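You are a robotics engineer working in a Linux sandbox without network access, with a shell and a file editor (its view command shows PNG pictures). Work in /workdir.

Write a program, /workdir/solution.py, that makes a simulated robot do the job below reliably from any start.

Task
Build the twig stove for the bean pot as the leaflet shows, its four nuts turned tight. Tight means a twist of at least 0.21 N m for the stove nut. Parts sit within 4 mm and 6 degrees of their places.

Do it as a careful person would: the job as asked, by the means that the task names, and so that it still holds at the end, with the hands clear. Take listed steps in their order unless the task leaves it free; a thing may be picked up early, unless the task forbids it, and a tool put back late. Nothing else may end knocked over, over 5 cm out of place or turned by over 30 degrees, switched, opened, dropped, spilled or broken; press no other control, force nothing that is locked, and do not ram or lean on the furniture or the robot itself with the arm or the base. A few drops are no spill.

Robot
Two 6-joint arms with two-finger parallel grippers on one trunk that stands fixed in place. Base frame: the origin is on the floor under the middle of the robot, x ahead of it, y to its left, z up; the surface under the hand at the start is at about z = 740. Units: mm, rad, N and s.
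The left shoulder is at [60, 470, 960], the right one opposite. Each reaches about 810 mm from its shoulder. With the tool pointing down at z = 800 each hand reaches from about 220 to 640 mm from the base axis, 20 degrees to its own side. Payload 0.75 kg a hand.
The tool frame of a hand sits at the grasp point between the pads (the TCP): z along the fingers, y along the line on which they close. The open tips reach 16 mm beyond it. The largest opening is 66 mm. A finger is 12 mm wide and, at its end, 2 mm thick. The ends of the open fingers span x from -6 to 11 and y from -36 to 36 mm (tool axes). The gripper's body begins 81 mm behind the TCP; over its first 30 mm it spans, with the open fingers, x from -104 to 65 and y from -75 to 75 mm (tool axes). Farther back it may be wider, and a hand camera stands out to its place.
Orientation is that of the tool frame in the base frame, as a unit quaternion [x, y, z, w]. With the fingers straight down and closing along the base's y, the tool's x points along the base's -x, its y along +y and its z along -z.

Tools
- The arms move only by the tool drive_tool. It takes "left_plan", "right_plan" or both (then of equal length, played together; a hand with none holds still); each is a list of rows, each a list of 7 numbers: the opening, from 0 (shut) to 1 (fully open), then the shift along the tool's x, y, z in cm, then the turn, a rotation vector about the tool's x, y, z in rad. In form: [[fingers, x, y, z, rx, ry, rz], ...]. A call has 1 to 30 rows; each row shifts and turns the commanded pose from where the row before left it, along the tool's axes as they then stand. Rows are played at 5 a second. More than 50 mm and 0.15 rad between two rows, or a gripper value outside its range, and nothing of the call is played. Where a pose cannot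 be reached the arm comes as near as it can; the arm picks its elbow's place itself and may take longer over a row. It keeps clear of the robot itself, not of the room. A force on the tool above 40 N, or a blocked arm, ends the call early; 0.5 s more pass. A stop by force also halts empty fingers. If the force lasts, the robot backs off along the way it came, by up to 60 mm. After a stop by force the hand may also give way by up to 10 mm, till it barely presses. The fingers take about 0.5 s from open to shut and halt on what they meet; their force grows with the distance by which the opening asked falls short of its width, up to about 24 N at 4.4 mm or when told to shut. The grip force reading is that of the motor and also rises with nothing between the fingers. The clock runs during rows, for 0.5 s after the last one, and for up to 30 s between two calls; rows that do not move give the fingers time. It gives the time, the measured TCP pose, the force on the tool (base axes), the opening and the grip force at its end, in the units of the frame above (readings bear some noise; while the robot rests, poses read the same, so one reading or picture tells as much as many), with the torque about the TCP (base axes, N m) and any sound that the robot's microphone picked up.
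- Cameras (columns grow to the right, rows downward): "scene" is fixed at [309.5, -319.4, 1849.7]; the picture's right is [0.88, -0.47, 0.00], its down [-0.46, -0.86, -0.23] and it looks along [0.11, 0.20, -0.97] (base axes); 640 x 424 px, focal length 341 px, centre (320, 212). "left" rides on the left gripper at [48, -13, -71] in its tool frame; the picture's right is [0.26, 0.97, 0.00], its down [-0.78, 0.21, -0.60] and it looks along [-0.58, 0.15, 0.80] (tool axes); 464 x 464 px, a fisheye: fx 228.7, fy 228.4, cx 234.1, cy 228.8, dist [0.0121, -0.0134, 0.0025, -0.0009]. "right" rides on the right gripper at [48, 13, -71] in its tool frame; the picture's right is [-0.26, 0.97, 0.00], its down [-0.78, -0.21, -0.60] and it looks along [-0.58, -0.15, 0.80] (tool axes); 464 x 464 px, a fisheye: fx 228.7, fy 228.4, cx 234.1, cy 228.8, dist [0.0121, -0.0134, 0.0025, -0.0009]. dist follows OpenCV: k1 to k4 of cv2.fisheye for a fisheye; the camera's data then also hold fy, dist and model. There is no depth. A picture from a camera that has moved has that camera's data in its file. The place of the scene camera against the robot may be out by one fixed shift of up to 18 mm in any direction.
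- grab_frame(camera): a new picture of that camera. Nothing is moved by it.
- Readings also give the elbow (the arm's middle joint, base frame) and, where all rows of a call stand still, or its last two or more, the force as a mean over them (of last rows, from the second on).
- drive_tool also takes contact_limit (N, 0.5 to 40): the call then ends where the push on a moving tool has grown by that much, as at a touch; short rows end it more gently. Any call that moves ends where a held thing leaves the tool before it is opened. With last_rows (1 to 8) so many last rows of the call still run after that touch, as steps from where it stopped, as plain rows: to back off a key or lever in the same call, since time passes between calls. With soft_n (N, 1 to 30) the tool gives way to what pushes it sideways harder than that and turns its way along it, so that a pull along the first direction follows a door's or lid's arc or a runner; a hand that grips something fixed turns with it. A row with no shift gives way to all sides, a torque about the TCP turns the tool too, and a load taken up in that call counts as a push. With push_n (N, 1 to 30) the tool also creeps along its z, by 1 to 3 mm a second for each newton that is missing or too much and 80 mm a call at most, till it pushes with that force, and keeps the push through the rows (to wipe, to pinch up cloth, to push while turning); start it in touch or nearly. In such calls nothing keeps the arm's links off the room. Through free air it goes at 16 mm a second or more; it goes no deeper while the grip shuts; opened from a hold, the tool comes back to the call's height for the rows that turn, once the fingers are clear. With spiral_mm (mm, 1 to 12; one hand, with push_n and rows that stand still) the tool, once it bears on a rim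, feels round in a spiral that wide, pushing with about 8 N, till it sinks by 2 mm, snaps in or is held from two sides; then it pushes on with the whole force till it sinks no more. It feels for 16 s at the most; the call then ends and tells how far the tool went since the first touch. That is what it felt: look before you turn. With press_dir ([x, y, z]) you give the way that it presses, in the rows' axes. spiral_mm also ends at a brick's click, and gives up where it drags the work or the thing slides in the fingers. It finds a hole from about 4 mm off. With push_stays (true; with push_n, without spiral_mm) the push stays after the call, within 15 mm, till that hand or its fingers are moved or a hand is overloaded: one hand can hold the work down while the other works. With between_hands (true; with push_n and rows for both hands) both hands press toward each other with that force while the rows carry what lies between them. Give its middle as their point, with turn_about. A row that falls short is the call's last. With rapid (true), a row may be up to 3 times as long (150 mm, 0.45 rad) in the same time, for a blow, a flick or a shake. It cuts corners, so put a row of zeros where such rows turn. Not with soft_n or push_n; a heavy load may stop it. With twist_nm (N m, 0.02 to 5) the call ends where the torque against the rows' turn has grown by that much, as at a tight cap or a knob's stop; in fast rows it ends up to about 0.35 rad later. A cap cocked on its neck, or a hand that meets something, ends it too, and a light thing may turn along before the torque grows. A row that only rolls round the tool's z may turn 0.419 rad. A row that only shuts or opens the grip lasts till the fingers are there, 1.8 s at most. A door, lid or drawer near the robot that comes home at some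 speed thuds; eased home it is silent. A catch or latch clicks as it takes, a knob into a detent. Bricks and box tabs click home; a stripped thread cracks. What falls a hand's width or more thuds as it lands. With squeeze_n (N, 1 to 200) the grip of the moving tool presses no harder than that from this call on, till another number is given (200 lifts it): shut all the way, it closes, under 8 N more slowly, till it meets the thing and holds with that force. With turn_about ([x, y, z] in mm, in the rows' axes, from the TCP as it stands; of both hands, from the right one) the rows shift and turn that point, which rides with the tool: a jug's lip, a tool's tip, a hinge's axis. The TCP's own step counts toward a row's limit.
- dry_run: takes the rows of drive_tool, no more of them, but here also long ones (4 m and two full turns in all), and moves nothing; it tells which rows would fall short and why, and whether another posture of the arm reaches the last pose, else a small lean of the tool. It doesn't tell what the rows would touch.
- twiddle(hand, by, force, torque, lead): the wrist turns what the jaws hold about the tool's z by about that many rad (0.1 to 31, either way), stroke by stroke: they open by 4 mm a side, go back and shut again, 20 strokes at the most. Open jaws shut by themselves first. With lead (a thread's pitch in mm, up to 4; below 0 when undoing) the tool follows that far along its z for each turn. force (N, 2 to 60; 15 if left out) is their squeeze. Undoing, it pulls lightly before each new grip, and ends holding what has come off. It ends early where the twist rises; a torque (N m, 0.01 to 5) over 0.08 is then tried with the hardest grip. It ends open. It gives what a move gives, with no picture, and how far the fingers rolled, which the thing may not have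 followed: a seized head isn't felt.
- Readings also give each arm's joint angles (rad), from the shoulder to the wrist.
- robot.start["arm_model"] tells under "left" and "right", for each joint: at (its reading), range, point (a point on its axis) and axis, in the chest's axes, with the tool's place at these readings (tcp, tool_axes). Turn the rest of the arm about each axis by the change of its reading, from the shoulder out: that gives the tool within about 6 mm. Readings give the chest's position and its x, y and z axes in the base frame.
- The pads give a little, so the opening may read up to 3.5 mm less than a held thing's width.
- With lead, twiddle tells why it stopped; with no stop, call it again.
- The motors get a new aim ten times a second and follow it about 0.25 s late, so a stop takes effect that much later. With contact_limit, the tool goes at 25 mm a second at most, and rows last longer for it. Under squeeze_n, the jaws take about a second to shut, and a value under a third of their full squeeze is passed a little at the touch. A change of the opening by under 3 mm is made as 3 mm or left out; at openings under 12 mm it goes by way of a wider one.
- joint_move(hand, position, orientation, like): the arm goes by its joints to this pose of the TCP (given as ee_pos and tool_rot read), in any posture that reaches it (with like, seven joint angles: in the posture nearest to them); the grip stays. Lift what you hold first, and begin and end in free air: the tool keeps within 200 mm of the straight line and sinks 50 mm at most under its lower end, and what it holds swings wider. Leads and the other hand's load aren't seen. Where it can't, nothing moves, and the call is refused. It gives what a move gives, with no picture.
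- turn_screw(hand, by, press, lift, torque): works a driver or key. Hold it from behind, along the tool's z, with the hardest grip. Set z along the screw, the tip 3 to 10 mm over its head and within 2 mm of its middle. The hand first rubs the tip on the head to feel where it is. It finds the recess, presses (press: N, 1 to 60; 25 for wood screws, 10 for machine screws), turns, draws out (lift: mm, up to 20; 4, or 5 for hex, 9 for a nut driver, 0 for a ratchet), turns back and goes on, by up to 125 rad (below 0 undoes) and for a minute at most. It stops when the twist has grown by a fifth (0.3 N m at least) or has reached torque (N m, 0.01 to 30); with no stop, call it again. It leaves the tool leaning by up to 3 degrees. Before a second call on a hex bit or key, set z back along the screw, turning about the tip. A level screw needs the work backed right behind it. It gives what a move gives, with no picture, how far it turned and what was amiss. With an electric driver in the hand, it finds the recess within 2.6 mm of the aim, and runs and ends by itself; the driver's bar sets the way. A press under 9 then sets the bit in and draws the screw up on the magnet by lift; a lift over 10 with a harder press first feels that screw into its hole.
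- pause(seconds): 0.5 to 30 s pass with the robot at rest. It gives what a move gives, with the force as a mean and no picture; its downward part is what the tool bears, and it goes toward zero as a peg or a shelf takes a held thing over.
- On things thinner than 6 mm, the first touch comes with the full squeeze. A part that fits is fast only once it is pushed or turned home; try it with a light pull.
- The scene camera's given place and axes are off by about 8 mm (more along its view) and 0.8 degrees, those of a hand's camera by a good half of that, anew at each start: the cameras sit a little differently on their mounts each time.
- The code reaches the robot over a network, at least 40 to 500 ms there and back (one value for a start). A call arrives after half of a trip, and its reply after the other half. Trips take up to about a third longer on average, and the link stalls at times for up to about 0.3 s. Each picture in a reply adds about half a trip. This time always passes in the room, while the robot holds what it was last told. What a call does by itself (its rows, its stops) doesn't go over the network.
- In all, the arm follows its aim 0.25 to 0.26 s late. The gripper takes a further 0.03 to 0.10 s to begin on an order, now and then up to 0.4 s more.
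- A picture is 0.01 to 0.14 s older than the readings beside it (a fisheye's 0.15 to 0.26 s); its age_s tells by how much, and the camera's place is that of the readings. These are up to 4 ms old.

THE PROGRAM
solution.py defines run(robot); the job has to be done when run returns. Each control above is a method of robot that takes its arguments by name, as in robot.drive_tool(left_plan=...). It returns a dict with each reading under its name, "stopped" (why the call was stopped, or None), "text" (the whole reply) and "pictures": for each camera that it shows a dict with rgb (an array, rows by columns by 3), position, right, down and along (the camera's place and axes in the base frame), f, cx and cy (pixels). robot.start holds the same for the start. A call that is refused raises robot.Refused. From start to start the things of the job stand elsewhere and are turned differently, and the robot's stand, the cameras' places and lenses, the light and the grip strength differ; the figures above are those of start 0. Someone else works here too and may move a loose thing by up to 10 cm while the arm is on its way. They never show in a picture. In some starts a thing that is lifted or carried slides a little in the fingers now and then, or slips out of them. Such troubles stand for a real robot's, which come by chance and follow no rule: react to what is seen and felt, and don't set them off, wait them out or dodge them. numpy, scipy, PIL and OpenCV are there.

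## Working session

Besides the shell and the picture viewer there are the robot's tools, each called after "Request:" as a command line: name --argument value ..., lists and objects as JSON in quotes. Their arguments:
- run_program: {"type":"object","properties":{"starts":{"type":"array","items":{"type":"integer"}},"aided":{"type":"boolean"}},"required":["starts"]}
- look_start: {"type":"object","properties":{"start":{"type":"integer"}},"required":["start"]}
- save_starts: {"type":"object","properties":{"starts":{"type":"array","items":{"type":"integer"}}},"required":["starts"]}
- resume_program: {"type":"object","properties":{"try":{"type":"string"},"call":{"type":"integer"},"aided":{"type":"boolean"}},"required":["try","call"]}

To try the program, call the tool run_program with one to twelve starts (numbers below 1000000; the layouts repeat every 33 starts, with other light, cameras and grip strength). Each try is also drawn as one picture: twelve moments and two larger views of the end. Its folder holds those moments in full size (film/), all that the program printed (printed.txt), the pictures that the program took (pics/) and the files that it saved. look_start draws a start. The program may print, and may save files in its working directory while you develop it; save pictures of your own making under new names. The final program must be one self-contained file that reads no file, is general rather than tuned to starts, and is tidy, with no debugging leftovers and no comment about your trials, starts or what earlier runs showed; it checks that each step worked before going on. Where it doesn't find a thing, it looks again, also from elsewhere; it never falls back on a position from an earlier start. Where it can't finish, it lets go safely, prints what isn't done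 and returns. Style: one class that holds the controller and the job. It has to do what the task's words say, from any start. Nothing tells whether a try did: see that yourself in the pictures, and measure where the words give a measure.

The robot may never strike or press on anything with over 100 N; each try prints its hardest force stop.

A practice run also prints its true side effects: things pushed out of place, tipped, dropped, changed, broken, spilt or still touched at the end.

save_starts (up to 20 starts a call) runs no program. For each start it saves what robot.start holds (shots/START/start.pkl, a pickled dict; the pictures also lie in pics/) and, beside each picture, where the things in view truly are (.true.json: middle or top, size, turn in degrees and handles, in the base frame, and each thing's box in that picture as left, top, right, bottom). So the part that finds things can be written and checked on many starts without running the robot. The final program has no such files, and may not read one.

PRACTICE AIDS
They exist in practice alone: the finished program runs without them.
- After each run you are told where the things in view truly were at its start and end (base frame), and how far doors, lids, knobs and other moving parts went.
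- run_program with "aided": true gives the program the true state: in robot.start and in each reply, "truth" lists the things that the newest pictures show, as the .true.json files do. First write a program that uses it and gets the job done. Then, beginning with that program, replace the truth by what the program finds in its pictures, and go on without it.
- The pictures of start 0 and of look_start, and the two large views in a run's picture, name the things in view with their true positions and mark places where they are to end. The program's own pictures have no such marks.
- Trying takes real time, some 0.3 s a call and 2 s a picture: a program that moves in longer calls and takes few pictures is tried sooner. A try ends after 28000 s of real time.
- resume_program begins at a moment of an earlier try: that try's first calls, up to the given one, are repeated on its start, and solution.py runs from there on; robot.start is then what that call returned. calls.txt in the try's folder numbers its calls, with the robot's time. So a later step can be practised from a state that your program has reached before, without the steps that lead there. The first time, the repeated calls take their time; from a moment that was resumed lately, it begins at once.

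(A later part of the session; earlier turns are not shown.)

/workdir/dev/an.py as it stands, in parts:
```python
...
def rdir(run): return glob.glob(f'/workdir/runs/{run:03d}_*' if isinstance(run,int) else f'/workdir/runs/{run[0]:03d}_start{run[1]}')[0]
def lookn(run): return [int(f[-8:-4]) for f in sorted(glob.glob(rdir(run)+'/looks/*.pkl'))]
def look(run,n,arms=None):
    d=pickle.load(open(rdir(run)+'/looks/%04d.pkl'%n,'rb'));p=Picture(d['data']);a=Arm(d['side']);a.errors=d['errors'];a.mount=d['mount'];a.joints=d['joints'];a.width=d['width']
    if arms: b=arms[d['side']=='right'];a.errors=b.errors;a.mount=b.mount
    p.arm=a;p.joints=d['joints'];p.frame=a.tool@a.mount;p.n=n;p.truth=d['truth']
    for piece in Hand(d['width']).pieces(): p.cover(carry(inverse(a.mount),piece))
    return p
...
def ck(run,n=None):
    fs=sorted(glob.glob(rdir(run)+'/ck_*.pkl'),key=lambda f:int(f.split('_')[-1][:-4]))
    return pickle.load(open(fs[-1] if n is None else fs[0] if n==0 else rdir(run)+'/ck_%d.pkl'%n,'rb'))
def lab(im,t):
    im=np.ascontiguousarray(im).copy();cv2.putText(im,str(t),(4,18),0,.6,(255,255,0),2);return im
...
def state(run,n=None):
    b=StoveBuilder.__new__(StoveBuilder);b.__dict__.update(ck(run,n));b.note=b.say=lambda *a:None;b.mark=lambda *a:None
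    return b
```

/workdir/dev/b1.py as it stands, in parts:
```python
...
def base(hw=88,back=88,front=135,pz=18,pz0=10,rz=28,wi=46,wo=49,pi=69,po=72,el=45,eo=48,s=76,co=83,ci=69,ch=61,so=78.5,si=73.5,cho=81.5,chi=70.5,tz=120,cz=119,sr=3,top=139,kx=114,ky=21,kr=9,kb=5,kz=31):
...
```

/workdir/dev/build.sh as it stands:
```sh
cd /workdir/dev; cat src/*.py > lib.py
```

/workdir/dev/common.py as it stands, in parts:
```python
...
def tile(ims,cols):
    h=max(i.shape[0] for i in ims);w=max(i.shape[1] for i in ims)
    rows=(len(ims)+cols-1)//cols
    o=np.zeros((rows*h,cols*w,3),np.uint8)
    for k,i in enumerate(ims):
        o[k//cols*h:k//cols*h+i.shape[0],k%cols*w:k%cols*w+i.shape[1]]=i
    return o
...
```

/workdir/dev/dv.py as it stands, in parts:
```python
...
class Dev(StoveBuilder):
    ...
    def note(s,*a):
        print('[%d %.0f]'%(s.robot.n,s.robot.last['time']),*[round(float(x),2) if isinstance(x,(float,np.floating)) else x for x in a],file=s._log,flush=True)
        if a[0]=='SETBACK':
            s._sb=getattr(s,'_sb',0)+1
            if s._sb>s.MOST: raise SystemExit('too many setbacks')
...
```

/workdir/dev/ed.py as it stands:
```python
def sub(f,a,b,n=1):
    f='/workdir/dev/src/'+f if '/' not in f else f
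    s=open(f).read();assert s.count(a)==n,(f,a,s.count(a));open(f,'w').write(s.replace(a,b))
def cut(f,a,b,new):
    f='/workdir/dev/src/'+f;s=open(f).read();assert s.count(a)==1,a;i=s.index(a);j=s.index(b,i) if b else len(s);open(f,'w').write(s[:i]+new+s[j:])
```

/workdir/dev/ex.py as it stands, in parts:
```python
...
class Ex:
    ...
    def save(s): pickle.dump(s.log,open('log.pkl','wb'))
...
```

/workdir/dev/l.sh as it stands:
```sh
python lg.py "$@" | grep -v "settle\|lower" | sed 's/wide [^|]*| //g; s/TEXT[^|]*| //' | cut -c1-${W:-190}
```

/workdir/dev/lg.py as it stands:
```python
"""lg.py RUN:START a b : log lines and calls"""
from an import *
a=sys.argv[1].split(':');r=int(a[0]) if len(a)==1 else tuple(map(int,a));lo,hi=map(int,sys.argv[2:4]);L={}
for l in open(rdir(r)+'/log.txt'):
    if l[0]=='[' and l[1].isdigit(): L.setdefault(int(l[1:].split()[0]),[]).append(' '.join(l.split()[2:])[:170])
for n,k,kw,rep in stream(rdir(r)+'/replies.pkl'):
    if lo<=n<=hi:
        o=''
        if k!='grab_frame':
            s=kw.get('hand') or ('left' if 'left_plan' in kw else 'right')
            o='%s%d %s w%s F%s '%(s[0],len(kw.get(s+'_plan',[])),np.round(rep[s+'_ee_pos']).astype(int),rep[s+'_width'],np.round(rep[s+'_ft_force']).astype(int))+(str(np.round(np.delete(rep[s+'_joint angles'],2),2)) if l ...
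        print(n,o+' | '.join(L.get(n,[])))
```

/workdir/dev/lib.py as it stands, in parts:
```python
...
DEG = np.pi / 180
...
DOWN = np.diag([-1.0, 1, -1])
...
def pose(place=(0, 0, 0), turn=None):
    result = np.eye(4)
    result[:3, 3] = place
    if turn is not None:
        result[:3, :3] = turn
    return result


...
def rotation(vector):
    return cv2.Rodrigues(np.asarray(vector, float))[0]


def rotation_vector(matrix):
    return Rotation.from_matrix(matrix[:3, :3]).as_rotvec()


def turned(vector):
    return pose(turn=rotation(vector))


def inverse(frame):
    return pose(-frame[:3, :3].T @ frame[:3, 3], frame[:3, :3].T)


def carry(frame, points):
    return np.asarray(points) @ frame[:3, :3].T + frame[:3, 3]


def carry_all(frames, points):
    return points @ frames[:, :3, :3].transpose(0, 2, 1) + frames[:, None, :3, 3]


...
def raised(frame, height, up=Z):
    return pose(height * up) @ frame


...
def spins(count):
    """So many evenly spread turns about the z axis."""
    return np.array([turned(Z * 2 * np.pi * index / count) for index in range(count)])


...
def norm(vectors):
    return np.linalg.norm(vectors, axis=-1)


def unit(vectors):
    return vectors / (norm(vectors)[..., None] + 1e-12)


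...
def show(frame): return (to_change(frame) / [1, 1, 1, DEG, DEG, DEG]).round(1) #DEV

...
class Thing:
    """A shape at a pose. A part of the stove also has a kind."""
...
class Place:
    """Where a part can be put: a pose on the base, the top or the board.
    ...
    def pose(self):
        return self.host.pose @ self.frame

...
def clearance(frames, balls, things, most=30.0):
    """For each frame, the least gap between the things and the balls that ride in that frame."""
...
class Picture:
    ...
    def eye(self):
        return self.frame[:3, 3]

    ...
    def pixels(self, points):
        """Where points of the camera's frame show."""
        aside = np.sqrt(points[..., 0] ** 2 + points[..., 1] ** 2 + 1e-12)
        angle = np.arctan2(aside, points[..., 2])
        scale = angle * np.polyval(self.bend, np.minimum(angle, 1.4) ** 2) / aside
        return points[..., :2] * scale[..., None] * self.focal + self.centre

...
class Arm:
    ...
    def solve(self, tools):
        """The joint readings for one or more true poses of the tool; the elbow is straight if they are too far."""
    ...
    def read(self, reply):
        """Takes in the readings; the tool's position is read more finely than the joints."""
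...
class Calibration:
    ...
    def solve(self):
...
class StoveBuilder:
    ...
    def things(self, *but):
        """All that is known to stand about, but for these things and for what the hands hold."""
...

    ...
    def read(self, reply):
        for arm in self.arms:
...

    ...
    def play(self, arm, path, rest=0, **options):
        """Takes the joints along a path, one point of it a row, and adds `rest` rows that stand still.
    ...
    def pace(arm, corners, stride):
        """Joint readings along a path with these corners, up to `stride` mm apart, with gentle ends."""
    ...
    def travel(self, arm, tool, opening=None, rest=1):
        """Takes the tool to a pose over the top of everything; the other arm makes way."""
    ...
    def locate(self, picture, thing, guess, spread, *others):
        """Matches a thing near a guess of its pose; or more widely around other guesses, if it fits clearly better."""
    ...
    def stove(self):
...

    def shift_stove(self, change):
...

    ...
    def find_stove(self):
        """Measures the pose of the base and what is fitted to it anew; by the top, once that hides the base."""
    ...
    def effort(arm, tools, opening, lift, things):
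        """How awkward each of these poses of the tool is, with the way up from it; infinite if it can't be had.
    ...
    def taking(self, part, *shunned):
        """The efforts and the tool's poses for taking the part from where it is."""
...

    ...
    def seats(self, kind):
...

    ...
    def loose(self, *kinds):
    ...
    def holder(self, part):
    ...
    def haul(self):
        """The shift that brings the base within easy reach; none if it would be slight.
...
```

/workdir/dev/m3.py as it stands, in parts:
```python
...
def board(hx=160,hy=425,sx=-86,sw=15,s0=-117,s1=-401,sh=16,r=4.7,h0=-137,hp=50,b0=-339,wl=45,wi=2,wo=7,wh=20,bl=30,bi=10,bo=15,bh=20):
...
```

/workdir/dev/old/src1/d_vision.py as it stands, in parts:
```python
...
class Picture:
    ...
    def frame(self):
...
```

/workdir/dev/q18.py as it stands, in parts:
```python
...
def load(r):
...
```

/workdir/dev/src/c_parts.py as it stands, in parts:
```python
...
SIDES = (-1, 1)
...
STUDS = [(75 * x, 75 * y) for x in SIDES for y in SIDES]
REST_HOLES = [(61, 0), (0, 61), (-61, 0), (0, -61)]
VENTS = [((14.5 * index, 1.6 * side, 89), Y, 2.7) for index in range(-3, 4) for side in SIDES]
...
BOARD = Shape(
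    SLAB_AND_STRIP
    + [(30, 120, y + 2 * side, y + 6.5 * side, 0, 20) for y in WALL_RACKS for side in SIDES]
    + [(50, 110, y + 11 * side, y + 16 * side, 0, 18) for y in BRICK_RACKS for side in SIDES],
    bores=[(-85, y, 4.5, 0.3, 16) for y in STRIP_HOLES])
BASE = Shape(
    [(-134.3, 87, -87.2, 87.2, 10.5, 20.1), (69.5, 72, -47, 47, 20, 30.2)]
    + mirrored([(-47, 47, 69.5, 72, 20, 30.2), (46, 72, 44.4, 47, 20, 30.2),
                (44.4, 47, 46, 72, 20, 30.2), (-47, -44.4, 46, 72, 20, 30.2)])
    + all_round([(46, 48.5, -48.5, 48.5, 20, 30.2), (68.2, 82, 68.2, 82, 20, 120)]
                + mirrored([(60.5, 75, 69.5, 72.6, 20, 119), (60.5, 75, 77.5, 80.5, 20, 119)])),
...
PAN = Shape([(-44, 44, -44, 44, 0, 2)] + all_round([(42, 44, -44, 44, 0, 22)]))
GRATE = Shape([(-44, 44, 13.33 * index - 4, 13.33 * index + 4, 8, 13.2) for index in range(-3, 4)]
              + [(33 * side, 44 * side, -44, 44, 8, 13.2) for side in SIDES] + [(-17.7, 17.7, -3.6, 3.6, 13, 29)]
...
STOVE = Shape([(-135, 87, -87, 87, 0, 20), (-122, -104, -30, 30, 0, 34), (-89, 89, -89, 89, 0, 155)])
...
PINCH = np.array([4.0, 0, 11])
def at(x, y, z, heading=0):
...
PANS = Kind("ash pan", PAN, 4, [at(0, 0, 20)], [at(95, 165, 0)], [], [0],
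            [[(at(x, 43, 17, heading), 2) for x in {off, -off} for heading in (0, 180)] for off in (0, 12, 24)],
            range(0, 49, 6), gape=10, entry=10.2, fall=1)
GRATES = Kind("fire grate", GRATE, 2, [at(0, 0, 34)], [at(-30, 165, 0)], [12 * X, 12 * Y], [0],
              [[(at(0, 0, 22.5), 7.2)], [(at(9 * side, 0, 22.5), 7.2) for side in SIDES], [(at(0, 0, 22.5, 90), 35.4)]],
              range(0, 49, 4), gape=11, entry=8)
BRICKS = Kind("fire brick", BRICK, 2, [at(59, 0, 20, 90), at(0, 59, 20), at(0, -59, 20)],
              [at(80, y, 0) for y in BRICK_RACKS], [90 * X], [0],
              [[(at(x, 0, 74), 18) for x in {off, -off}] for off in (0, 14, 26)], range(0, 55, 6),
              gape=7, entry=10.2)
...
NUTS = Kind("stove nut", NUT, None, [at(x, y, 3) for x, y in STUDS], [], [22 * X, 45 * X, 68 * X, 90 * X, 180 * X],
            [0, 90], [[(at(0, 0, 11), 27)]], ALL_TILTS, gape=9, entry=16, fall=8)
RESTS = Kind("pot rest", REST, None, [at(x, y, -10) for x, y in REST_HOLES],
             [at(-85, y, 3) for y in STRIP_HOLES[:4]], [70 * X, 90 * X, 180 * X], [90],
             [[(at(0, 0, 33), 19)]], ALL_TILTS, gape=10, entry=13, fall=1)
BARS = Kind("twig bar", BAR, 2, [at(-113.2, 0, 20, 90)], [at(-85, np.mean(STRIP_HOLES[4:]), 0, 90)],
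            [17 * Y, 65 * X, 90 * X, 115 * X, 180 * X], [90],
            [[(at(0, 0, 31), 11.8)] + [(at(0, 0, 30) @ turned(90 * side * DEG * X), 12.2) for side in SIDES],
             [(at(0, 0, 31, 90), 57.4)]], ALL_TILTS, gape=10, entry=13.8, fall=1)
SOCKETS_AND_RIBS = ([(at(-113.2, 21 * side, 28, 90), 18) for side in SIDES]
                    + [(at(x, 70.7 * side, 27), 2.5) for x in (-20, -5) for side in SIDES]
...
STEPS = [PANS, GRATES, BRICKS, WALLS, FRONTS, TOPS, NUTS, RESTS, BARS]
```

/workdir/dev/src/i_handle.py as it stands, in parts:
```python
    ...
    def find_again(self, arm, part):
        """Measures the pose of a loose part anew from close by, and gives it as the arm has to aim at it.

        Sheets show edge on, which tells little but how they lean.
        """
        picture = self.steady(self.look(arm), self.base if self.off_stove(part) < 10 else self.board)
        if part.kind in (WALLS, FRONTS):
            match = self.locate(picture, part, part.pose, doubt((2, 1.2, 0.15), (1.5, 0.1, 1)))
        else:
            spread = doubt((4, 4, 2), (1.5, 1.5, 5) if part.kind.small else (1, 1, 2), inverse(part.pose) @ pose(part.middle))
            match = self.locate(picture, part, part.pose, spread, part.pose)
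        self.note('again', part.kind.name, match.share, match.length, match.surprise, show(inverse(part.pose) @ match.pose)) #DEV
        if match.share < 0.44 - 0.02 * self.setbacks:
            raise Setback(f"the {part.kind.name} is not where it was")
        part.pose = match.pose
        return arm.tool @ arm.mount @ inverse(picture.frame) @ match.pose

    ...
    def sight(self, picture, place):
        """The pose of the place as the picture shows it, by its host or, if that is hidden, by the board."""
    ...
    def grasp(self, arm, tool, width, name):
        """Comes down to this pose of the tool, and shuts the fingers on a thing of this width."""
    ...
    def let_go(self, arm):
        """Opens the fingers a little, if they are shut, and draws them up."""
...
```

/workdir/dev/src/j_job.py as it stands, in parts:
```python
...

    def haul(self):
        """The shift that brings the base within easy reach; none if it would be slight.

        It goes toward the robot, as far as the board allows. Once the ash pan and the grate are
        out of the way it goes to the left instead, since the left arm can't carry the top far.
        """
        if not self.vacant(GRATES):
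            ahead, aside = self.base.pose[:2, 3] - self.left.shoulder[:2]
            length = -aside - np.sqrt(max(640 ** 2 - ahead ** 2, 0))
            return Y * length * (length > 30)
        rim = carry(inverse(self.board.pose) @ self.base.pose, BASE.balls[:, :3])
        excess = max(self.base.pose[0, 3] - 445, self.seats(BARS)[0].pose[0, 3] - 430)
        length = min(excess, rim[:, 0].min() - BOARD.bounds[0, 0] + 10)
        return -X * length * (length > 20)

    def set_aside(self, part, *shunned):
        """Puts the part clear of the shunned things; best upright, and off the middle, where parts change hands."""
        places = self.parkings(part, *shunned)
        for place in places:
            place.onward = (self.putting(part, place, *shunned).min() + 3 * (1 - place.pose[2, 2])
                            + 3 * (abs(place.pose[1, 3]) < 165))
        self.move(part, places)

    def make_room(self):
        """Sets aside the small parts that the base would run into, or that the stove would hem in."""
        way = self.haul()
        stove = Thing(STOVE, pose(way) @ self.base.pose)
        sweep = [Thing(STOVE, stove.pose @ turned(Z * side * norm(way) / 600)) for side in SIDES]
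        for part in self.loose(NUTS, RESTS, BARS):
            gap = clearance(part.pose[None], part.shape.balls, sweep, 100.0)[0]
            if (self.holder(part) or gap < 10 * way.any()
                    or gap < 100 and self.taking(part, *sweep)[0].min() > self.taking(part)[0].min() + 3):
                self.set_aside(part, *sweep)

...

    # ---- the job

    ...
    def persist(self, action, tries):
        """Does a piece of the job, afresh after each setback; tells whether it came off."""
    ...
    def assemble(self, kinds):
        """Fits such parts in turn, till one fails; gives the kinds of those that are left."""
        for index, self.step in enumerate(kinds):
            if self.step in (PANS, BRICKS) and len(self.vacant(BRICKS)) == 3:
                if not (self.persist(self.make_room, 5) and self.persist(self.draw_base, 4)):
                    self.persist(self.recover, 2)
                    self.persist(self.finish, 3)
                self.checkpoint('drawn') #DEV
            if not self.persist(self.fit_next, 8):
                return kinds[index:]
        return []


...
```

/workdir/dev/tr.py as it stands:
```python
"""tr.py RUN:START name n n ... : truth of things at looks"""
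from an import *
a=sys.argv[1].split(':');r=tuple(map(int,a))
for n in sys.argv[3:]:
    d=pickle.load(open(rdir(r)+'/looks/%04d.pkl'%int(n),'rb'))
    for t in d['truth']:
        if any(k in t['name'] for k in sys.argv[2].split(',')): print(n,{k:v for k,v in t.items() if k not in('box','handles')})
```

```bash
cd /workdir/dev; cat > /tmp/e.py <<'E'
from an import *
np.set_printoptions(precision=0)
for r,n in (((51,37),108),((51,55),168)):
  b=state(r,n);way=b.haul();print(r,way,b.base.pose[:3,3]);arm=b.right;width=2.5
  for x in (-36,-28,-20):
    grips=np.array([at(x,70.7,27) @ fold @ pose(turn=rotation(Y * tilt * DEG) @ DOWN) @ pose(-PINCH) for fold in spins(2) for tilt in range(-30, 31, 6)])
    tools=b.base.pose@grips
    print(x,b.effort(arm, pose(way) @ tools, width + 18, 28, b.things(*b.stove())));print(x,b.effort(arm, tools, width + 18, 28, b.things()))
E
python - < /tmp/e.py; python v.py 51:55 128 -128; python tr.py 51:55 "fire grate" 128;  W=250 sh l.sh 51:55 132 144 | grep -E "found|again"
```

```text
(51, 37) [ 0. 72.  0.] [ 446. -113.  752.]
-36 [ 0.  0.  1.  1. inf inf inf inf inf inf inf inf inf inf inf inf inf  9.  1.  0.  0.  0.]
-36 [inf inf inf inf inf inf inf inf inf inf inf inf inf  9.  2.  5. inf inf inf inf inf inf]
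-28 [ 0.  0.  1.  6. inf inf inf inf inf inf inf inf inf inf inf inf inf inf  1.  1.  0.  0.]
-28 [inf inf inf inf inf inf inf inf inf inf inf inf inf 20.  3.  2.  7. inf inf inf inf inf]
-20 [ 0.  1.  1. 10. inf inf inf inf inf inf inf inf inf inf inf inf inf inf  6.  1.  0.  0.]
-20 [inf inf inf inf inf inf inf inf inf inf inf inf inf inf  8.  2.  2. inf inf inf inf inf]
(51, 55) [  0. 129.   0.] [ 446. -169.  751.]
-36 [ 0.  0.  0.  1. inf inf inf inf inf inf inf inf inf inf inf inf inf  9.  1.  0.  0.  0.]
-36 [inf inf inf inf inf inf inf inf inf inf inf inf  7.  2.  2.  5. inf inf inf inf inf inf]
-28 [ 0.  0.  1.  6. inf inf inf inf inf inf inf inf inf inf inf inf inf inf  1.  1.  0.  0.]
-28 [inf inf inf inf inf inf inf inf inf inf inf inf inf  7.  2.  2.  7. inf inf inf inf inf]
-20 [ 0.  1.  1. 11. inf inf inf inf inf inf inf inf inf inf inf inf inf inf  6.  1.  0.  0.]
-20 [inf inf inf inf inf inf inf inf inf inf inf inf inf inf  7.  2.  2. inf inf inf inf inf]
128 {'name': 'fire grate', 'centre': [269.0, -126.0, 761.0], 'size': [88.0, 88.0, 29.0], 'yaw': -173.0, 'tilt': 10, 'foot_top_z': [739.0, 783.0]}
141 drift 0.93 309.44 1.82 [ 1. 2.8 0. 0.5 -0.1 0.3] | * found fire grate 0.67 3943.6 [ 0.4 -13.5 0.1 -1. 0.6 -0.1] | in seat 0.0 0.0 0.0 | * move fire grate 0.59 right 1
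143 drift 0.91 366.37 0.56 [ 0.9 -0. 0.1 0. -0.3 -0. ] | again fire grate 0.78 2725.87 10.14 [-0.2 1.1 -1.6 3. -0.6 -0. ]
```

View /workdir/view/a.png

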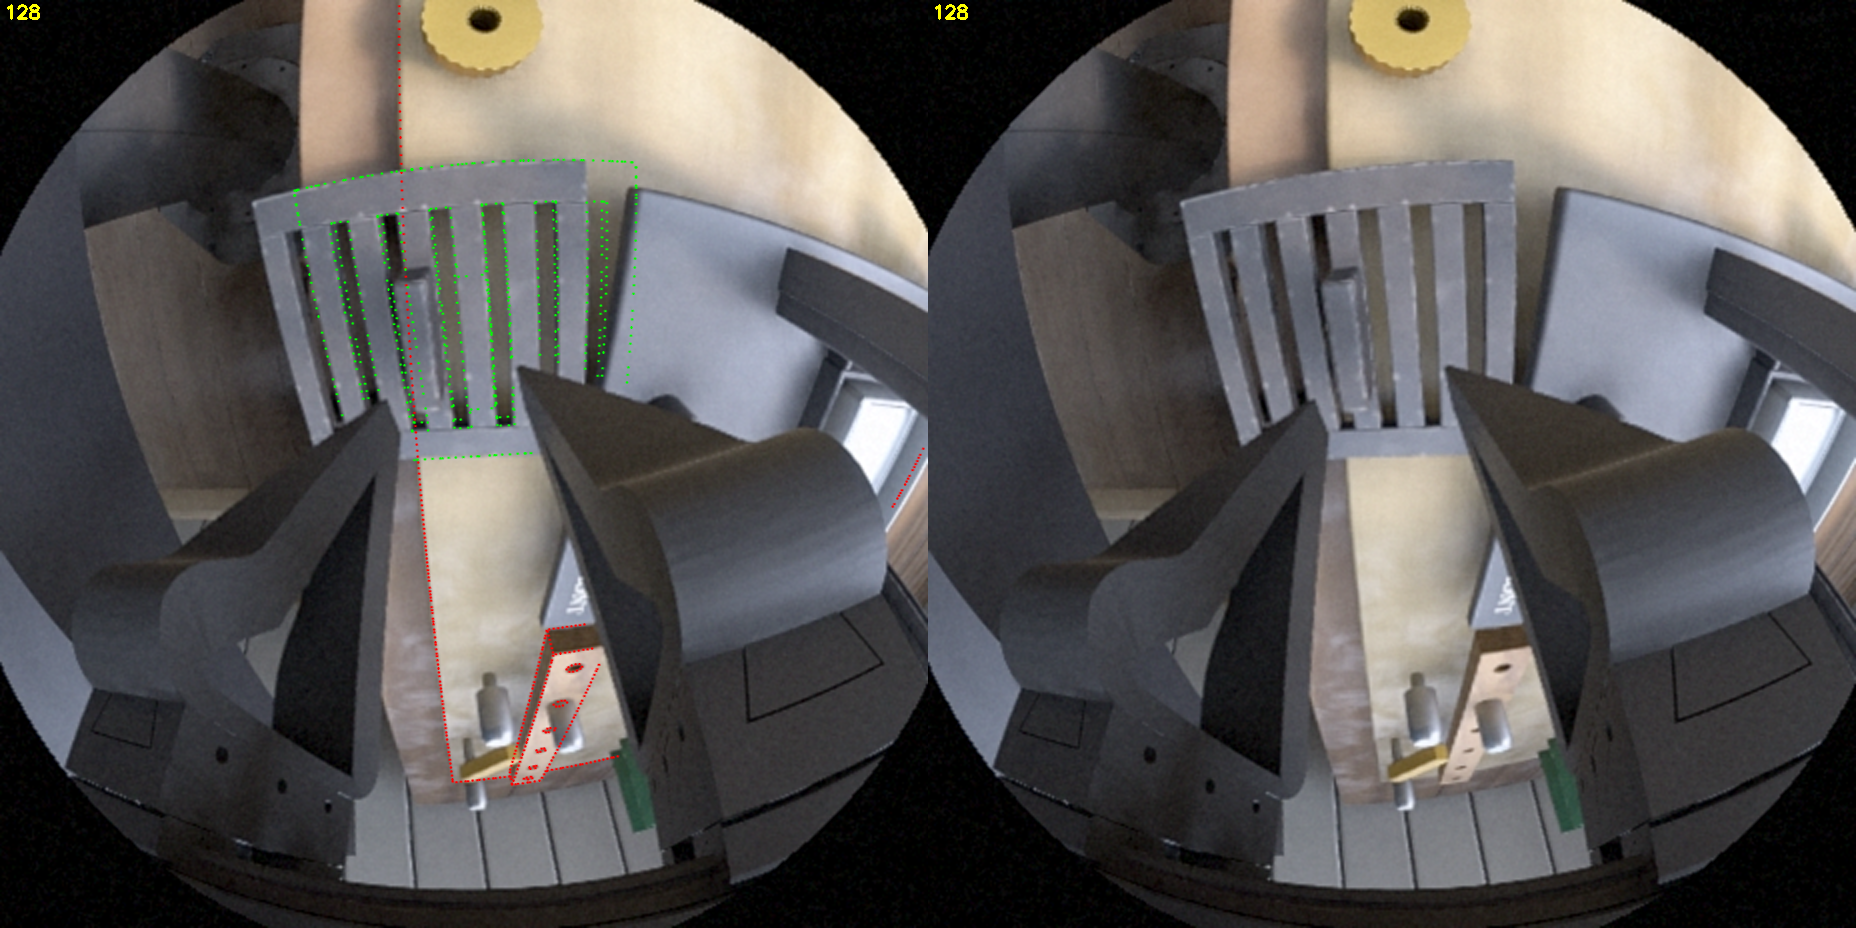

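```bash
cd /workdir/dev; cat > /tmp/e.py <<'E'
from an import *
C=[]
for r in ((51,42),(51,61),(50,35),(50,44),(50,34),(51,43),(49,51)):
    fs=sorted(int(f.split('_')[-1][:-4]) for f in glob.glob(rdir(r)+'/ck_*.pkl'));B={}
    for n in lookn(r):
        k=[f for f in fs if f<=n][-1:] 
        if not k: continue
        if k[0] not in B: B[k[0]]=ck(r,k[0])['base'].pose
        b=B[k[0]]
        d=pickle.load(open(rdir(r)+'/looks/%04d.pkl'%n,'rb'))['data'];e=np.array(d['position'])
        for q in ((-110,-87,5),(-110,87,5),(-134,0,5)):
            t=carry(b,q);v=t-e;le=carry(inverse(b),e)
            out=(abs(le[1])-87)*(le[1]*q[1]>0) if q[1] else -134-le[0]
            if unit(v)@d['along']>0.6 and unit(v)@d['down']<-0.1: C.append((out/le[2],norm(v),r,n,t))
C.sort(key=lambda c:-c[0]/c[1]**.5);ims=[];seen=set()
for c in C:
    if (c[2],c[3]//25) in seen: continue
    seen.add((c[2],c[3]//25));p=look(c[2],c[3]);u=p.pixels(carry(inverse(p.frame),c[4]));f=3
    M=np.array([[f,0,225-f*u[0]],[0,f,225-f*u[1]]]);ims.append(lab(cv2.warpAffine(np.uint8(255*(p.rgb/255.)**.6),M,(450,450),flags=cv2.INTER_CUBIC),(c[2],c[3],round(c[0],1))))
    if len(ims)==4: break
save('a.png',tile(ims,4))
E
python - < /tmp/e.py
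```

```text
(no output)
```

View /workdir/view/a.png

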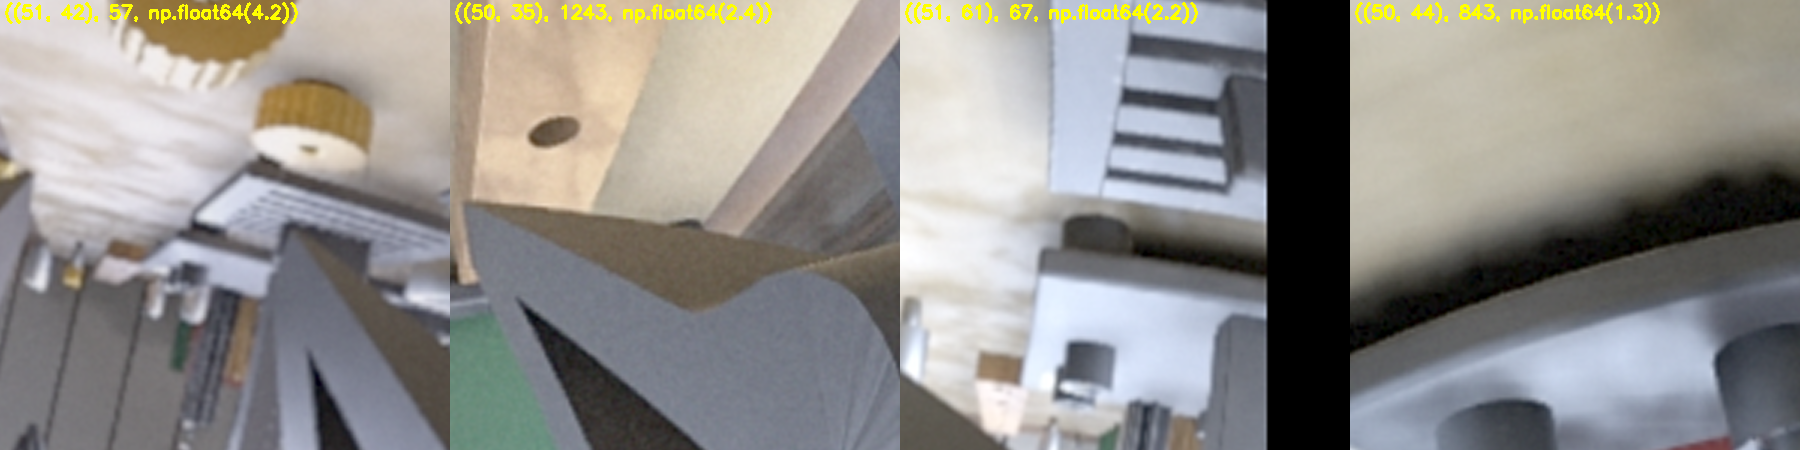

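```bash
cd /workdir/dev; W=120 sh l.sh 51:61 99 107; echo; W=120 sh l.sh 51:42 84 93; echo; W=120 sh l.sh 51:37 113 121; echo;  W=120 sh l.sh 51:43 99 106; echo; W=120 sh l.sh 51:55 232 243; cat q18.py
```

```text
102 l1 [469  41 796] w17.8 F[ 2 -2  7] gripped 17.8 18
103 l8 [468  41 795] w18.0 F[ 1 12  4] 
104 l6 [465  42 796] w18.2 F[ 24  -6 -10] drawn [-3.73 0.5 0.84] 18.2 [-0.09 -0.01 0.02]
105 l6 [451  45 800] w18.0 F[ 25  -8 -10] drawn [-17.92 3.81 4.54] 18.0 [-0.1 -0. 0.02]
106 l6 [438  46 801] w17.9 F[ 29 -10  -5] drawn [-31.11 4.73 5.34] 17.9 [-0.12 0.01 0.02]
107 l6 [430  47 800] w17.9 F[-9  9 -2] SETBACK stopped in row 5 (left hand): the arm was blocked; the commanded pose is 

84 r1 [ 430 -126  788] w17.9 F[2 2 7] gripped 17.9 18
85 r7 [ 430 -126  788] w17.9 F[  6 -10   5] 
86 r5 [ 424 -126  788] w17.9 F[ 28   8 -11] drawn [-5.94 0.84 0.72] 17.9 [ 0.09 -0.01 0. ]
87 r6 [ 404 -125  790] w17.9 F[23  5 -8] drawn [-25.59 1.24 2. ] 17.9 [ 0.09 -0. 0. ]
88 r5 [ 392 -126  790] w17.9 F[26  8 -8] drawn [-37.8 0.68 2.53] 17.9 [0.09 0. 0.01]
89 r5 [ 380 -126  790] w17.9 F[26  7 -5] drawn [-49.84 0.21 2.42] 17.9 [0.09 0.01 0.01]
90 r5 [ 371 -126  790] w17.9 F[27  7 -4] drawn [-59.34 0.33 2.55] 17.9 [0.1 0.01 0.02]
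91 r6 [ 352 -126  790] w17.9 F[26  6 -3] drawn [-78.01 0.23 2.44] 17.9 [0.1 0.01 0.02]
92 r5 [ 342 -127  790] w17.9 F[28  6 -1] drawn [-88.62 -0.38 2.16] 17.9 [0.1 0.01 0.02]
93 r1 [ 337 -127  790] w17.9 F[26  3  1] drawn [-93.72 -0.67 1.77] 17.9 [0.1 0.02 0.02]

114 r1 [329 -85 791] w18.0 F[-5 -7  4] gripped 18.0 18
115 r7 [329 -85 791] w17.6 F[  4 -15   8] 
116 r5 [329 -82 790] w18.0 F[ -2 -26   8] drawn [-0.31 3.65 -1.32] 18.0 [ 0.09 0.01 -0.02]
117 r6 [322 -56 789] w17.6 F[ -3 -26   9] drawn [-6.73 29.41 -2.01] 17.6 [ 0.08 0. -0.02]
118 r5 [321 -38 789] w17.6 F[ -2 -19   0] drawn [-7.96 47.1 -1.9 ] 17.6 [ 0.06 -0.01 -0.01]
119 r5 [321 -30 790] w17.2 F[ -5 -18  -2] drawn [-7.92 54.62 -1.84] 17.2 [ 0.04 -0.01 -0.01]
120 r5 [322 -19 790] w16.8 F[-10 -24   0] drawn [-7.13 66. -1.91] 16.8 [ 0.03 -0.01 -0.02]
121 r5 [323 -11 790] w16.8 F[-12 -26   1] drawn [-5.65 74.3 -1.77] 16.8 [ 0.02 -0.01 -0.02]

100 r1 [ 306 -125  793] w2.9 F[-5 -7  4] gripped 2.9 2.5
101 r7 [ 306 -125  793] w2.9 F[  8 -12   5] 
102 r5 [ 303 -125  793] w2.9 F[ 23   4 -10] drawn [-3.22 0.46 0.29] 2.9 [ 0.09 -0. -0. ]
103 r6 [ 284 -126  796] w3.0 F[ 22   6 -10] drawn [-22.71 -0.12 2.97] 3.0 [ 0.1 0.01 -0. ]
104 r6 [ 274 -125  796] w2.9 F[25  6 -2] drawn [-32.77 0.23 3.02] 2.9 [0.11 0.01 0. ]
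105 r6 [ 255 -125  797] w3.0 F[23  2  2] drawn [-51.3 0.51 3.44] 3.0 [0.11 0.02 0. ]
106 r5 [ 255 -125  797] w3.0 F[26  4  0] SETBACK a pose was out of reach

236 l1 [322 -83 792] w18.0 F[-7 14  0] gripped 18.0 18
237 l8 [323 -82 791] w18.0 F[ -4 -12   3] TEXT stops so far: 2, the hardest at 40 N
238 l7 [327 -73 792] w18.0 F[  6 -30 -12] drawn [4.43 9.98 0.77] 18.0 [ 0.07 -0.02 0. ]
239 l7 [335 -51 793] w17.8 F[  8 -28 -11] drawn [11.54 32.06 1.6 ] 17.8 [ 0.06 -0.01 -0.01]
240 l6 [337 -42 794] w17.0 F[ 13 -28 -11] drawn [14.13 41.43 2.61] 17.0 [ 0.03 -0.01 -0. ]
241 l6 [336 -25 795] w17.0 F[ 17 -31  -8] drawn [12.83 57.92 3.27] 17.0 [ 0.02 -0. -0. ]
242 l6 [332 -16 795] w17.0 F[ 20 -30  -7] drawn [ 8.21 66.68 3.51] 17.0 [ 0.01 -0. 0.01]
243 l6 [327 -10 796] w17.2 F[ 18 -28  -5] drawn [ 3.09 72.62 3.97] 17.2 [0.01 0. 0.01]
from an import *
from multiprocessing import Pool
def load(r):
    b,_=survey(r,0);b.parts=pickle.load(open('/tmp/parts%d.pkl'%r[1],'rb'))
    for p in b.parts: p.kind=next(k for k in STEPS if k.name==p.kind.name);p.shape=p.kind.shape;p.fitted=False
    b.in_work=None
    return b
def one(r):
    b=load(r);t0=time.time();o=['%d'%r[1]]
    def move(part,places):
        c,a,t,w=b.first_move(part,places);L='Y' if part.kind is BARS else part.kind.name.split()[1][0].upper()
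        if np.isinf(c): o.append('%s!!(%.0f)'%(L,b.taking(part)[0].min()));raise Setback()
        hold=inverse(t)@part.pose
        E=[b.effort(a,p.over(p.pose,p.fall)@part.kind.folds@inverse(hold),min(w+10,66),p.entry+10-p.fall,b.things(part)).min()+p.onward for p in places]
        p=places[int(np.argmin(E))];part.pose=p.pose
        o.append('%s%s%.0f%s%s'%(L,a.side[0],c,'~'*bool(p.onward),'?!'*bool(np.isinf(min(E)))))
        if p.onward: o[-1]+=str(carry(inverse(b.board.pose),part.middle)[:2].round().astype(int).tolist())
        if part.kind is TOPS: o[-1]+='[%.0f %.2f %.2f]'%(np.arccos(-t[2,2])/DEG,a.overload(a.solve(t),7,(t@hold)[:3,3]),min(a.overload(a.solve(p.pose@f@inverse(hold)),7,p.pose[:3,3]) for f in TOPS.folds))
    b.move=move;b.tighten=lambda n,s:o.append('t%d'%len(b.stroke(s)[1]));b.checkpoint=lambda *a:None
    try: b.make_room()
    except Setback: pass
    b.base.pose=pose(b.haul())@b.base.pose;o.append('|')
    for b.step in STEPS:
        while b.loose(b.step):
            try: b.fit_next()
            except Setback:
                p,s=b.next_pair(b.loose(b.step),b.vacant(b.step));p.pose=s.pose;p.fitted=True;o.append('XX')
    return ' '.join(x for x in o if x[2:] not in('0','1','2') or x[0]=='t' and int(x[1:])<8)+' %ds'%(time.time()-t0)
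if __name__=='__main__':
    for o in Pool(2).imap(one,[x for x in surveys() if (len(sys.argv)<2 or x[1] in map(int,sys.argv[1:])) and x[1]!=63]): print(o,flush=True)
```

```bash
cd /workdir/dev; cat > /tmp/e.py <<'E'
from ed import sub, cut
cut('c_parts.py','SOCKETS_AND_RIBS =','STEPS =','''BASE_HOLDS = [(at(-113.2, 21 * side, 28), 18, 18) for side in SIDES] + [(at(70.7, 10 * side, 27, 90), 2, 2.5) for side in SIDES]
BASE_GRIPS = [(np.array([pinch @ fold @ pose(turn=rotation(Y * tilt * DEG) @ DOWN) @ pose(-PINCH)
                         for fold in spins(folds) for tilt in range(-30, 31, 6)]), width) for pinch, folds, width in BASE_HOLDS]
''')
sub('c_parts.py','REST_HOLES = ','FEET = [(x, 75 * side, 0) for x in (-122, 75) for side in SIDES]\nREST_HOLES = ')
cut('j_job.py','    def haul(self):','    def set_aside','''    def dragged(self, pinch, step, count):
        """The base's poses while this point of it is dragged by so many steps; it swerves like a trailer."""
        frames = [self.base.pose]
        for _ in range(count):
            point, centre = carry(frames[-1], [pinch, -18 * X]) * [1, 1, 0]
            swerve = np.cross(point - centre, step) / (98 ** 2 + norm(point - centre) ** 2)
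            frames.append(pose(point + step) @ turned(swerve) @ pose(-point) @ frames[-1])
        return np.array(frames[1:])

    def remoteness(self, frame):
        """By how much a base at this pose is too far ahead, and too far for the left arm to carry the top there."""
        return np.maximum([max(frame[0, 3] - 445, (frame @ BARS.seats[0])[0, 3] - 430),
                           norm((frame[:3, 3] - self.left.shoulder)[:2]) - 648], 0)

    def haul(self):
        """The best way to drag the base within reach: its poses on the way, the arm, the tool's pose, its shift,
        and the grip's width. None if there is little to gain."""
        things = self.things(*self.stove(), *self.loose(NUTS, RESTS, BARS))
        options = []
        for (grips, width), angle in itertools.product(BASE_GRIPS, range(80, 191, 10)):
            step = 10 * rotation(Z * angle * DEG)[:, 0]
            frames = self.dragged(carry(grips[0], PINCH), step, 18)
            borne = carry_all(inverse(self.board.pose) @ frames, FEET)[..., 0].min(1) > BOARD.bounds[0, 0] + 3
            able = np.cumprod(borne & (clearance(frames, BASE.balls, things) > 6))
            for count in np.flatnonzero(able) + 1:
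                gain = (self.remoteness(self.base.pose) - self.remoteness(frames[count - 1])) @ (1, 3)
                swerve = norm(rotation_vector(frames[count - 1] @ inverse(self.base.pose)))
                if gain > 25:
                    options.append((count + 20 * swerve - gain, frames[:count], grips, count * step, width))
        for _, frames, grips, way, width in sorted(options, key=lambda option: option[0])[:150]:
            tools = np.array([self.base.pose @ grips] * 2)
            efforts = np.array([self.effort(arm, pose(way) @ some, width + 18, 28, things)
                                + self.effort(arm, some, width + 18, 28, things + self.stove())
                                + 25 * (1 - np.abs(some[:, :3, 1] @ unit(way)))
                                + np.abs(np.cross(some[:, :3, 3] - arm.shoulder, unit(way))[:, 2]) / 100
                                for arm, some in zip(self.arms, tools)])
            side, grip = np.unravel_index(efforts.argmin(), efforts.shape)
            if efforts.min() < 14:
                self.say('haul', way.round(), efforts.min(), side, carry(grips[0], PINCH).round(), show(frames[-1])[[0, 1, 5]]) #DEV
                return frames, self.arms[side], tools[side, grip], way, width
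        return None

''')
cut('j_job.py','    def make_room(self):','    # ---- the job','''    def make_room(self, frames):
        """Sets aside the small parts that the base would run into on its way, or that the stove would hem in."""
        sweep = [Thing(STOVE, frame) for frame in frames[::-3]]
        for part in self.loose(NUTS, RESTS, BARS):
            gap = clearance(part.pose[None], part.shape.balls, sweep, 100.0)[0]
            if (self.holder(part) or gap < 14 * (len(frames) > 1)
                    or gap < 100 and self.taking(part, sweep[0])[0].min() > self.taking(part)[0].min() + 3):
                self.set_aside(part, *sweep)

    def drag(self, arm, tool, way, width):
        """Takes the base at this pose of the tool, and shifts the tool by this way."""
        self.in_work, grip = self.base, inverse(self.base.pose) @ tool
        self.travel(arm, raised(tool, 28), width + 18)
        self.grasp(arm, self.sight(self.look(arm), Place(self.base, grip)), width, "base")
        start, gone = arm.tool, np.zeros(3)
        strain = 0.09 * np.sign(arm.solve(pose(way) @ start) - arm.joints) * np.eye(6)[0]
        self.play(arm, self.pace(arm, [arm.target, arm.target + strain], 12))
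        for share in np.minimum(np.arange(13, norm(way) + 50, 13) / norm(way), 1):
            goal = arm.solve(pose(share * way) @ start) + arm.target - arm.joints
            self.play(arm, self.pace(arm, [arm.target, np.clip(goal, arm.joints - 0.16, arm.joints + 0.16)], 8))
            step = (arm.tool - start)[:3, 3] * [1, 1, 0] - gone
            self.shift_stove(self.dragged(carry(grip, PINCH), step, 1)[0] @ inverse(self.base.pose))
            gone += step
            self.note('drawn', (arm.tool - start)[:3, 3], arm.width, (arm.target - arm.joints)[:3]) #DEV
            if (way - gone) @ unit(way) < 4:
                break
        self.play(arm, self.pace(arm, [arm.target, arm.joints], 12))
        self.let_go(arm)
        self.find_stove()
        self.in_work = None

    def arrange(self):
        """Gets the base within reach, and clears the room around it.

        Where the ash pan or the grate would bar its way, the base stays until they are in it.
        """
        for _ in range(3):
            frames, *pull = self.haul() or [[self.base.pose]]
            if self.step is PANS and self.remoteness(frames[-1])[1] > 15:
                return
            self.make_room(frames)
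            if not pull:
                return
            self.drag(*pull)

''')
sub('j_job.py','if not (self.persist(self.make_room, 5) and self.persist(self.draw_base, 4)):','if not self.persist(self.arrange, 8):')
sub('i_handle.py','''            match = self.locate(picture, part, part.pose, spread, part.pose)
''','''            match = self.locate(picture, part, part.pose, spread, part.pose)
            if part.kind is GRATES:
                match = max((self.locate(picture, part, match.pose @ pose(Y * bars * BAR_PITCH), spread / 4)
                             for bars in (-1, 1, 0)), key=merit)
''')
sub('i_handle.py','''        Sheets show edge on, which tells little but how they lean.
''','''        Sheets show edge on, which tells little but how they lean. The grate also fits when it is out by one bar.
''')
sub('c_parts.py','13.33 * index - 4, 13.33 * index + 4','BAR_PITCH * index - 4, BAR_PITCH * index + 4')
sub('c_parts.py','FEET = ','BAR_PITCH = 13.33\nFEET = ')
s=open('q18.py').read()
a=s.index('    try: b.make_room()');c=s.index('        while b.loose')
s=s[:a]+'''    def drag(arm,tool,way,width):
        b.shift_stove(b.dragged(carry(inverse(b.base.pose)@tool,PINCH),way/10,10)[-1]@inverse(b.base.pose));o.append('DRAG%s%s>%s%s'%(arm.side[0],way[:2].round(),show(b.base.pose)[[0,1,5]].round(),b.remoteness(b.base.pose).round()))
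    b.drag=drag
    for b.step in STEPS:
        if b.step in (PANS,BRICKS):
            try: b.arrange()
            except Setback: o.append('ARR!')
'''+s[c:]
s=s.replace("        if p.onward: o[-1]+=str(carry(inverse(b.board.pose),part.middle)[:2].round().astype(int).tolist())\n","").replace("x[2:] not in('0','1','2')","x[2:].strip('~') not in list('01234567')")
open('q18.py','w').write(s)
E
python - < /tmp/e.py; sh build.sh; ls /tmp/parts*.pkl | wc -l; timeout 570 python q18.py 37 39 42 43 55 57 61 34 35 44 | sed 's/\. / /g; s/  */ /g'
```

```text
33
34 DRAGl[-59 10.]>[439 11 1.][0 0.] Tl0[8 -0.26 0.13] t29 t29 33s
35 DRAGr[-89 -16.]>[457 -29 -1.][12 0.] Tl1[24 -0.13 0.20] t29 t29 t8 Rr8~ 37s
37 DRAGr[-66 24.]>[380 -92 -3.][0 0.] Tl1[24 -0.31 0.23] t29 t29 t29 36s
39 DRAGr[-59 10.]>[382 -90 1.][0 0.] Tl1[24 -0.28 0.24] t29 t29 t29 31s
42 DRAGr[-48 132.]>[474 -25 -28.][29 0.] Tl1[24 -0.07 0.23] t29 t29 t6 t29 40s
43 DRAGr[-69 12.]>[ 310 -84 -179.][0 0.] Tl1[15 -0.10 0.14] t29 t29 t29 t29 32s
44 Tl1[16 -0.28 0.12] t29 t29 30s
55 DRAGr[-51 141.]>[403 -82 -28.][0 1.] Tl2[24 -0.17 0.26] t29 t29 t29 32s
57 Nr20~?! DRAGr[-49 9.]>[395 -84 1.][0 0.] Tl1[24 -0.12 0.24] t29 t29 t29 37s
61 DRAGl[-89 -16.]>[488 2 -2.][43 0.] B!!(inf) XX Tl1[32 -0.07 0.18] t29 t8 t29 t8 27s
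```

```bash
cd /workdir/dev; sed -i 's/range(80, 191, 10)/range(80, 181, 10)/; s/BOARD.bounds\[0, 0\] + 3/BOARD.bounds[0, 0] + 5/' src/j_job.py; sh build.sh; timeout 575 python q18.py 61 35 36 38 40 41 45 46 47 48 49 50 51 52 53 54 56 58 59 60 62 64 65 66 33| sed 's/\. / /g; s/  */ /g; s/ t29//g'
```

```text
33 DRAGl[-47 17.]>[443 -50 -2.][0 0.] Tl1[24 -0.24 0.23] 26s
35 DRAGl[-89 16.]>[457 6 0.][12 0.] Tl1[16 -0.13 0.14] 36s
36 Tl1[32 -0.15 0.22] 21s
38 DRAGr[-49 9.]>[443 -46 -1.][0 0.] Tl1[24 -0.22 0.22] t8 18s
40 DRAGl[-89 16.]>[450 11 1.][5 0.] Tl1[16 -0.16 0.12] 27s
41 Tl1[15 -0.46 0.17] 20s
45 Tl1[24 -0.43 0.24] Yr11~ 26s
46 DRAGr[-49 9.]>[436 -46 0.][0 0.] Tl1[24 -0.27 0.21] 27s
47 Tl1[16 -0.18 0.15] 17s
48 Tl1[16 -0.26 0.16] 14s
49 DRAGr[-49 9.]>[438 -54 -0.][0 0.] Tl1[24 -0.25 0.24] Nl9~ Rr8~ 25s
50 DRAGl[-89 16.]>[451 -5 1.][6 0.] Tl1[16 -0.14 0.17] 23s
51 Tl1[24 -0.13 0.18] 29s
52 DRAGr[-20 3.]>[424 -60 0.][0 0.] Tl1[24 -0.11 0.23] 18s
53 DRAGl[-89 16.]>[453 1 0.][8 0.] Tl1[16 -0.13 0.15] 26s
54 DRAGl[-19 7.]>[458 -46 -2.][13 3.] Tl1[24 -0.28 0.25] 21s
56 DRAGr[-89 16.]>[450 -40 1.][5 0.] Tl1[24 -0.12 0.23] 24s
58 DRAGr[-39 7.]>[443 -50 0.][0 0.] Tl1[24 -0.29 0.23] Rr8~ 26s
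59 DRAGl[-49 9.]>[443 -1 0.][0 0.] Tl1[16 -0.12 0.14] 31s
60 Tl1[24 -0.17 0.25] t8 Yr11~ 26s
61 DRAGl[-89 16.]>[489 37 -0.][44 0.] Wr9~ Tl1[32 -0.07 0.10] t8 29s
62 DRAGl[-89 16.]>[457 5 1.][12 0.] Tl1[16 -0.13 0.15] 24s
64 DRAGr[-85 31.]>[439 -28 -5.][0 0.] Tl1[25 -0.10 0.17] 21s
65 Tl1[16 -0.23 0.16] 17s
```

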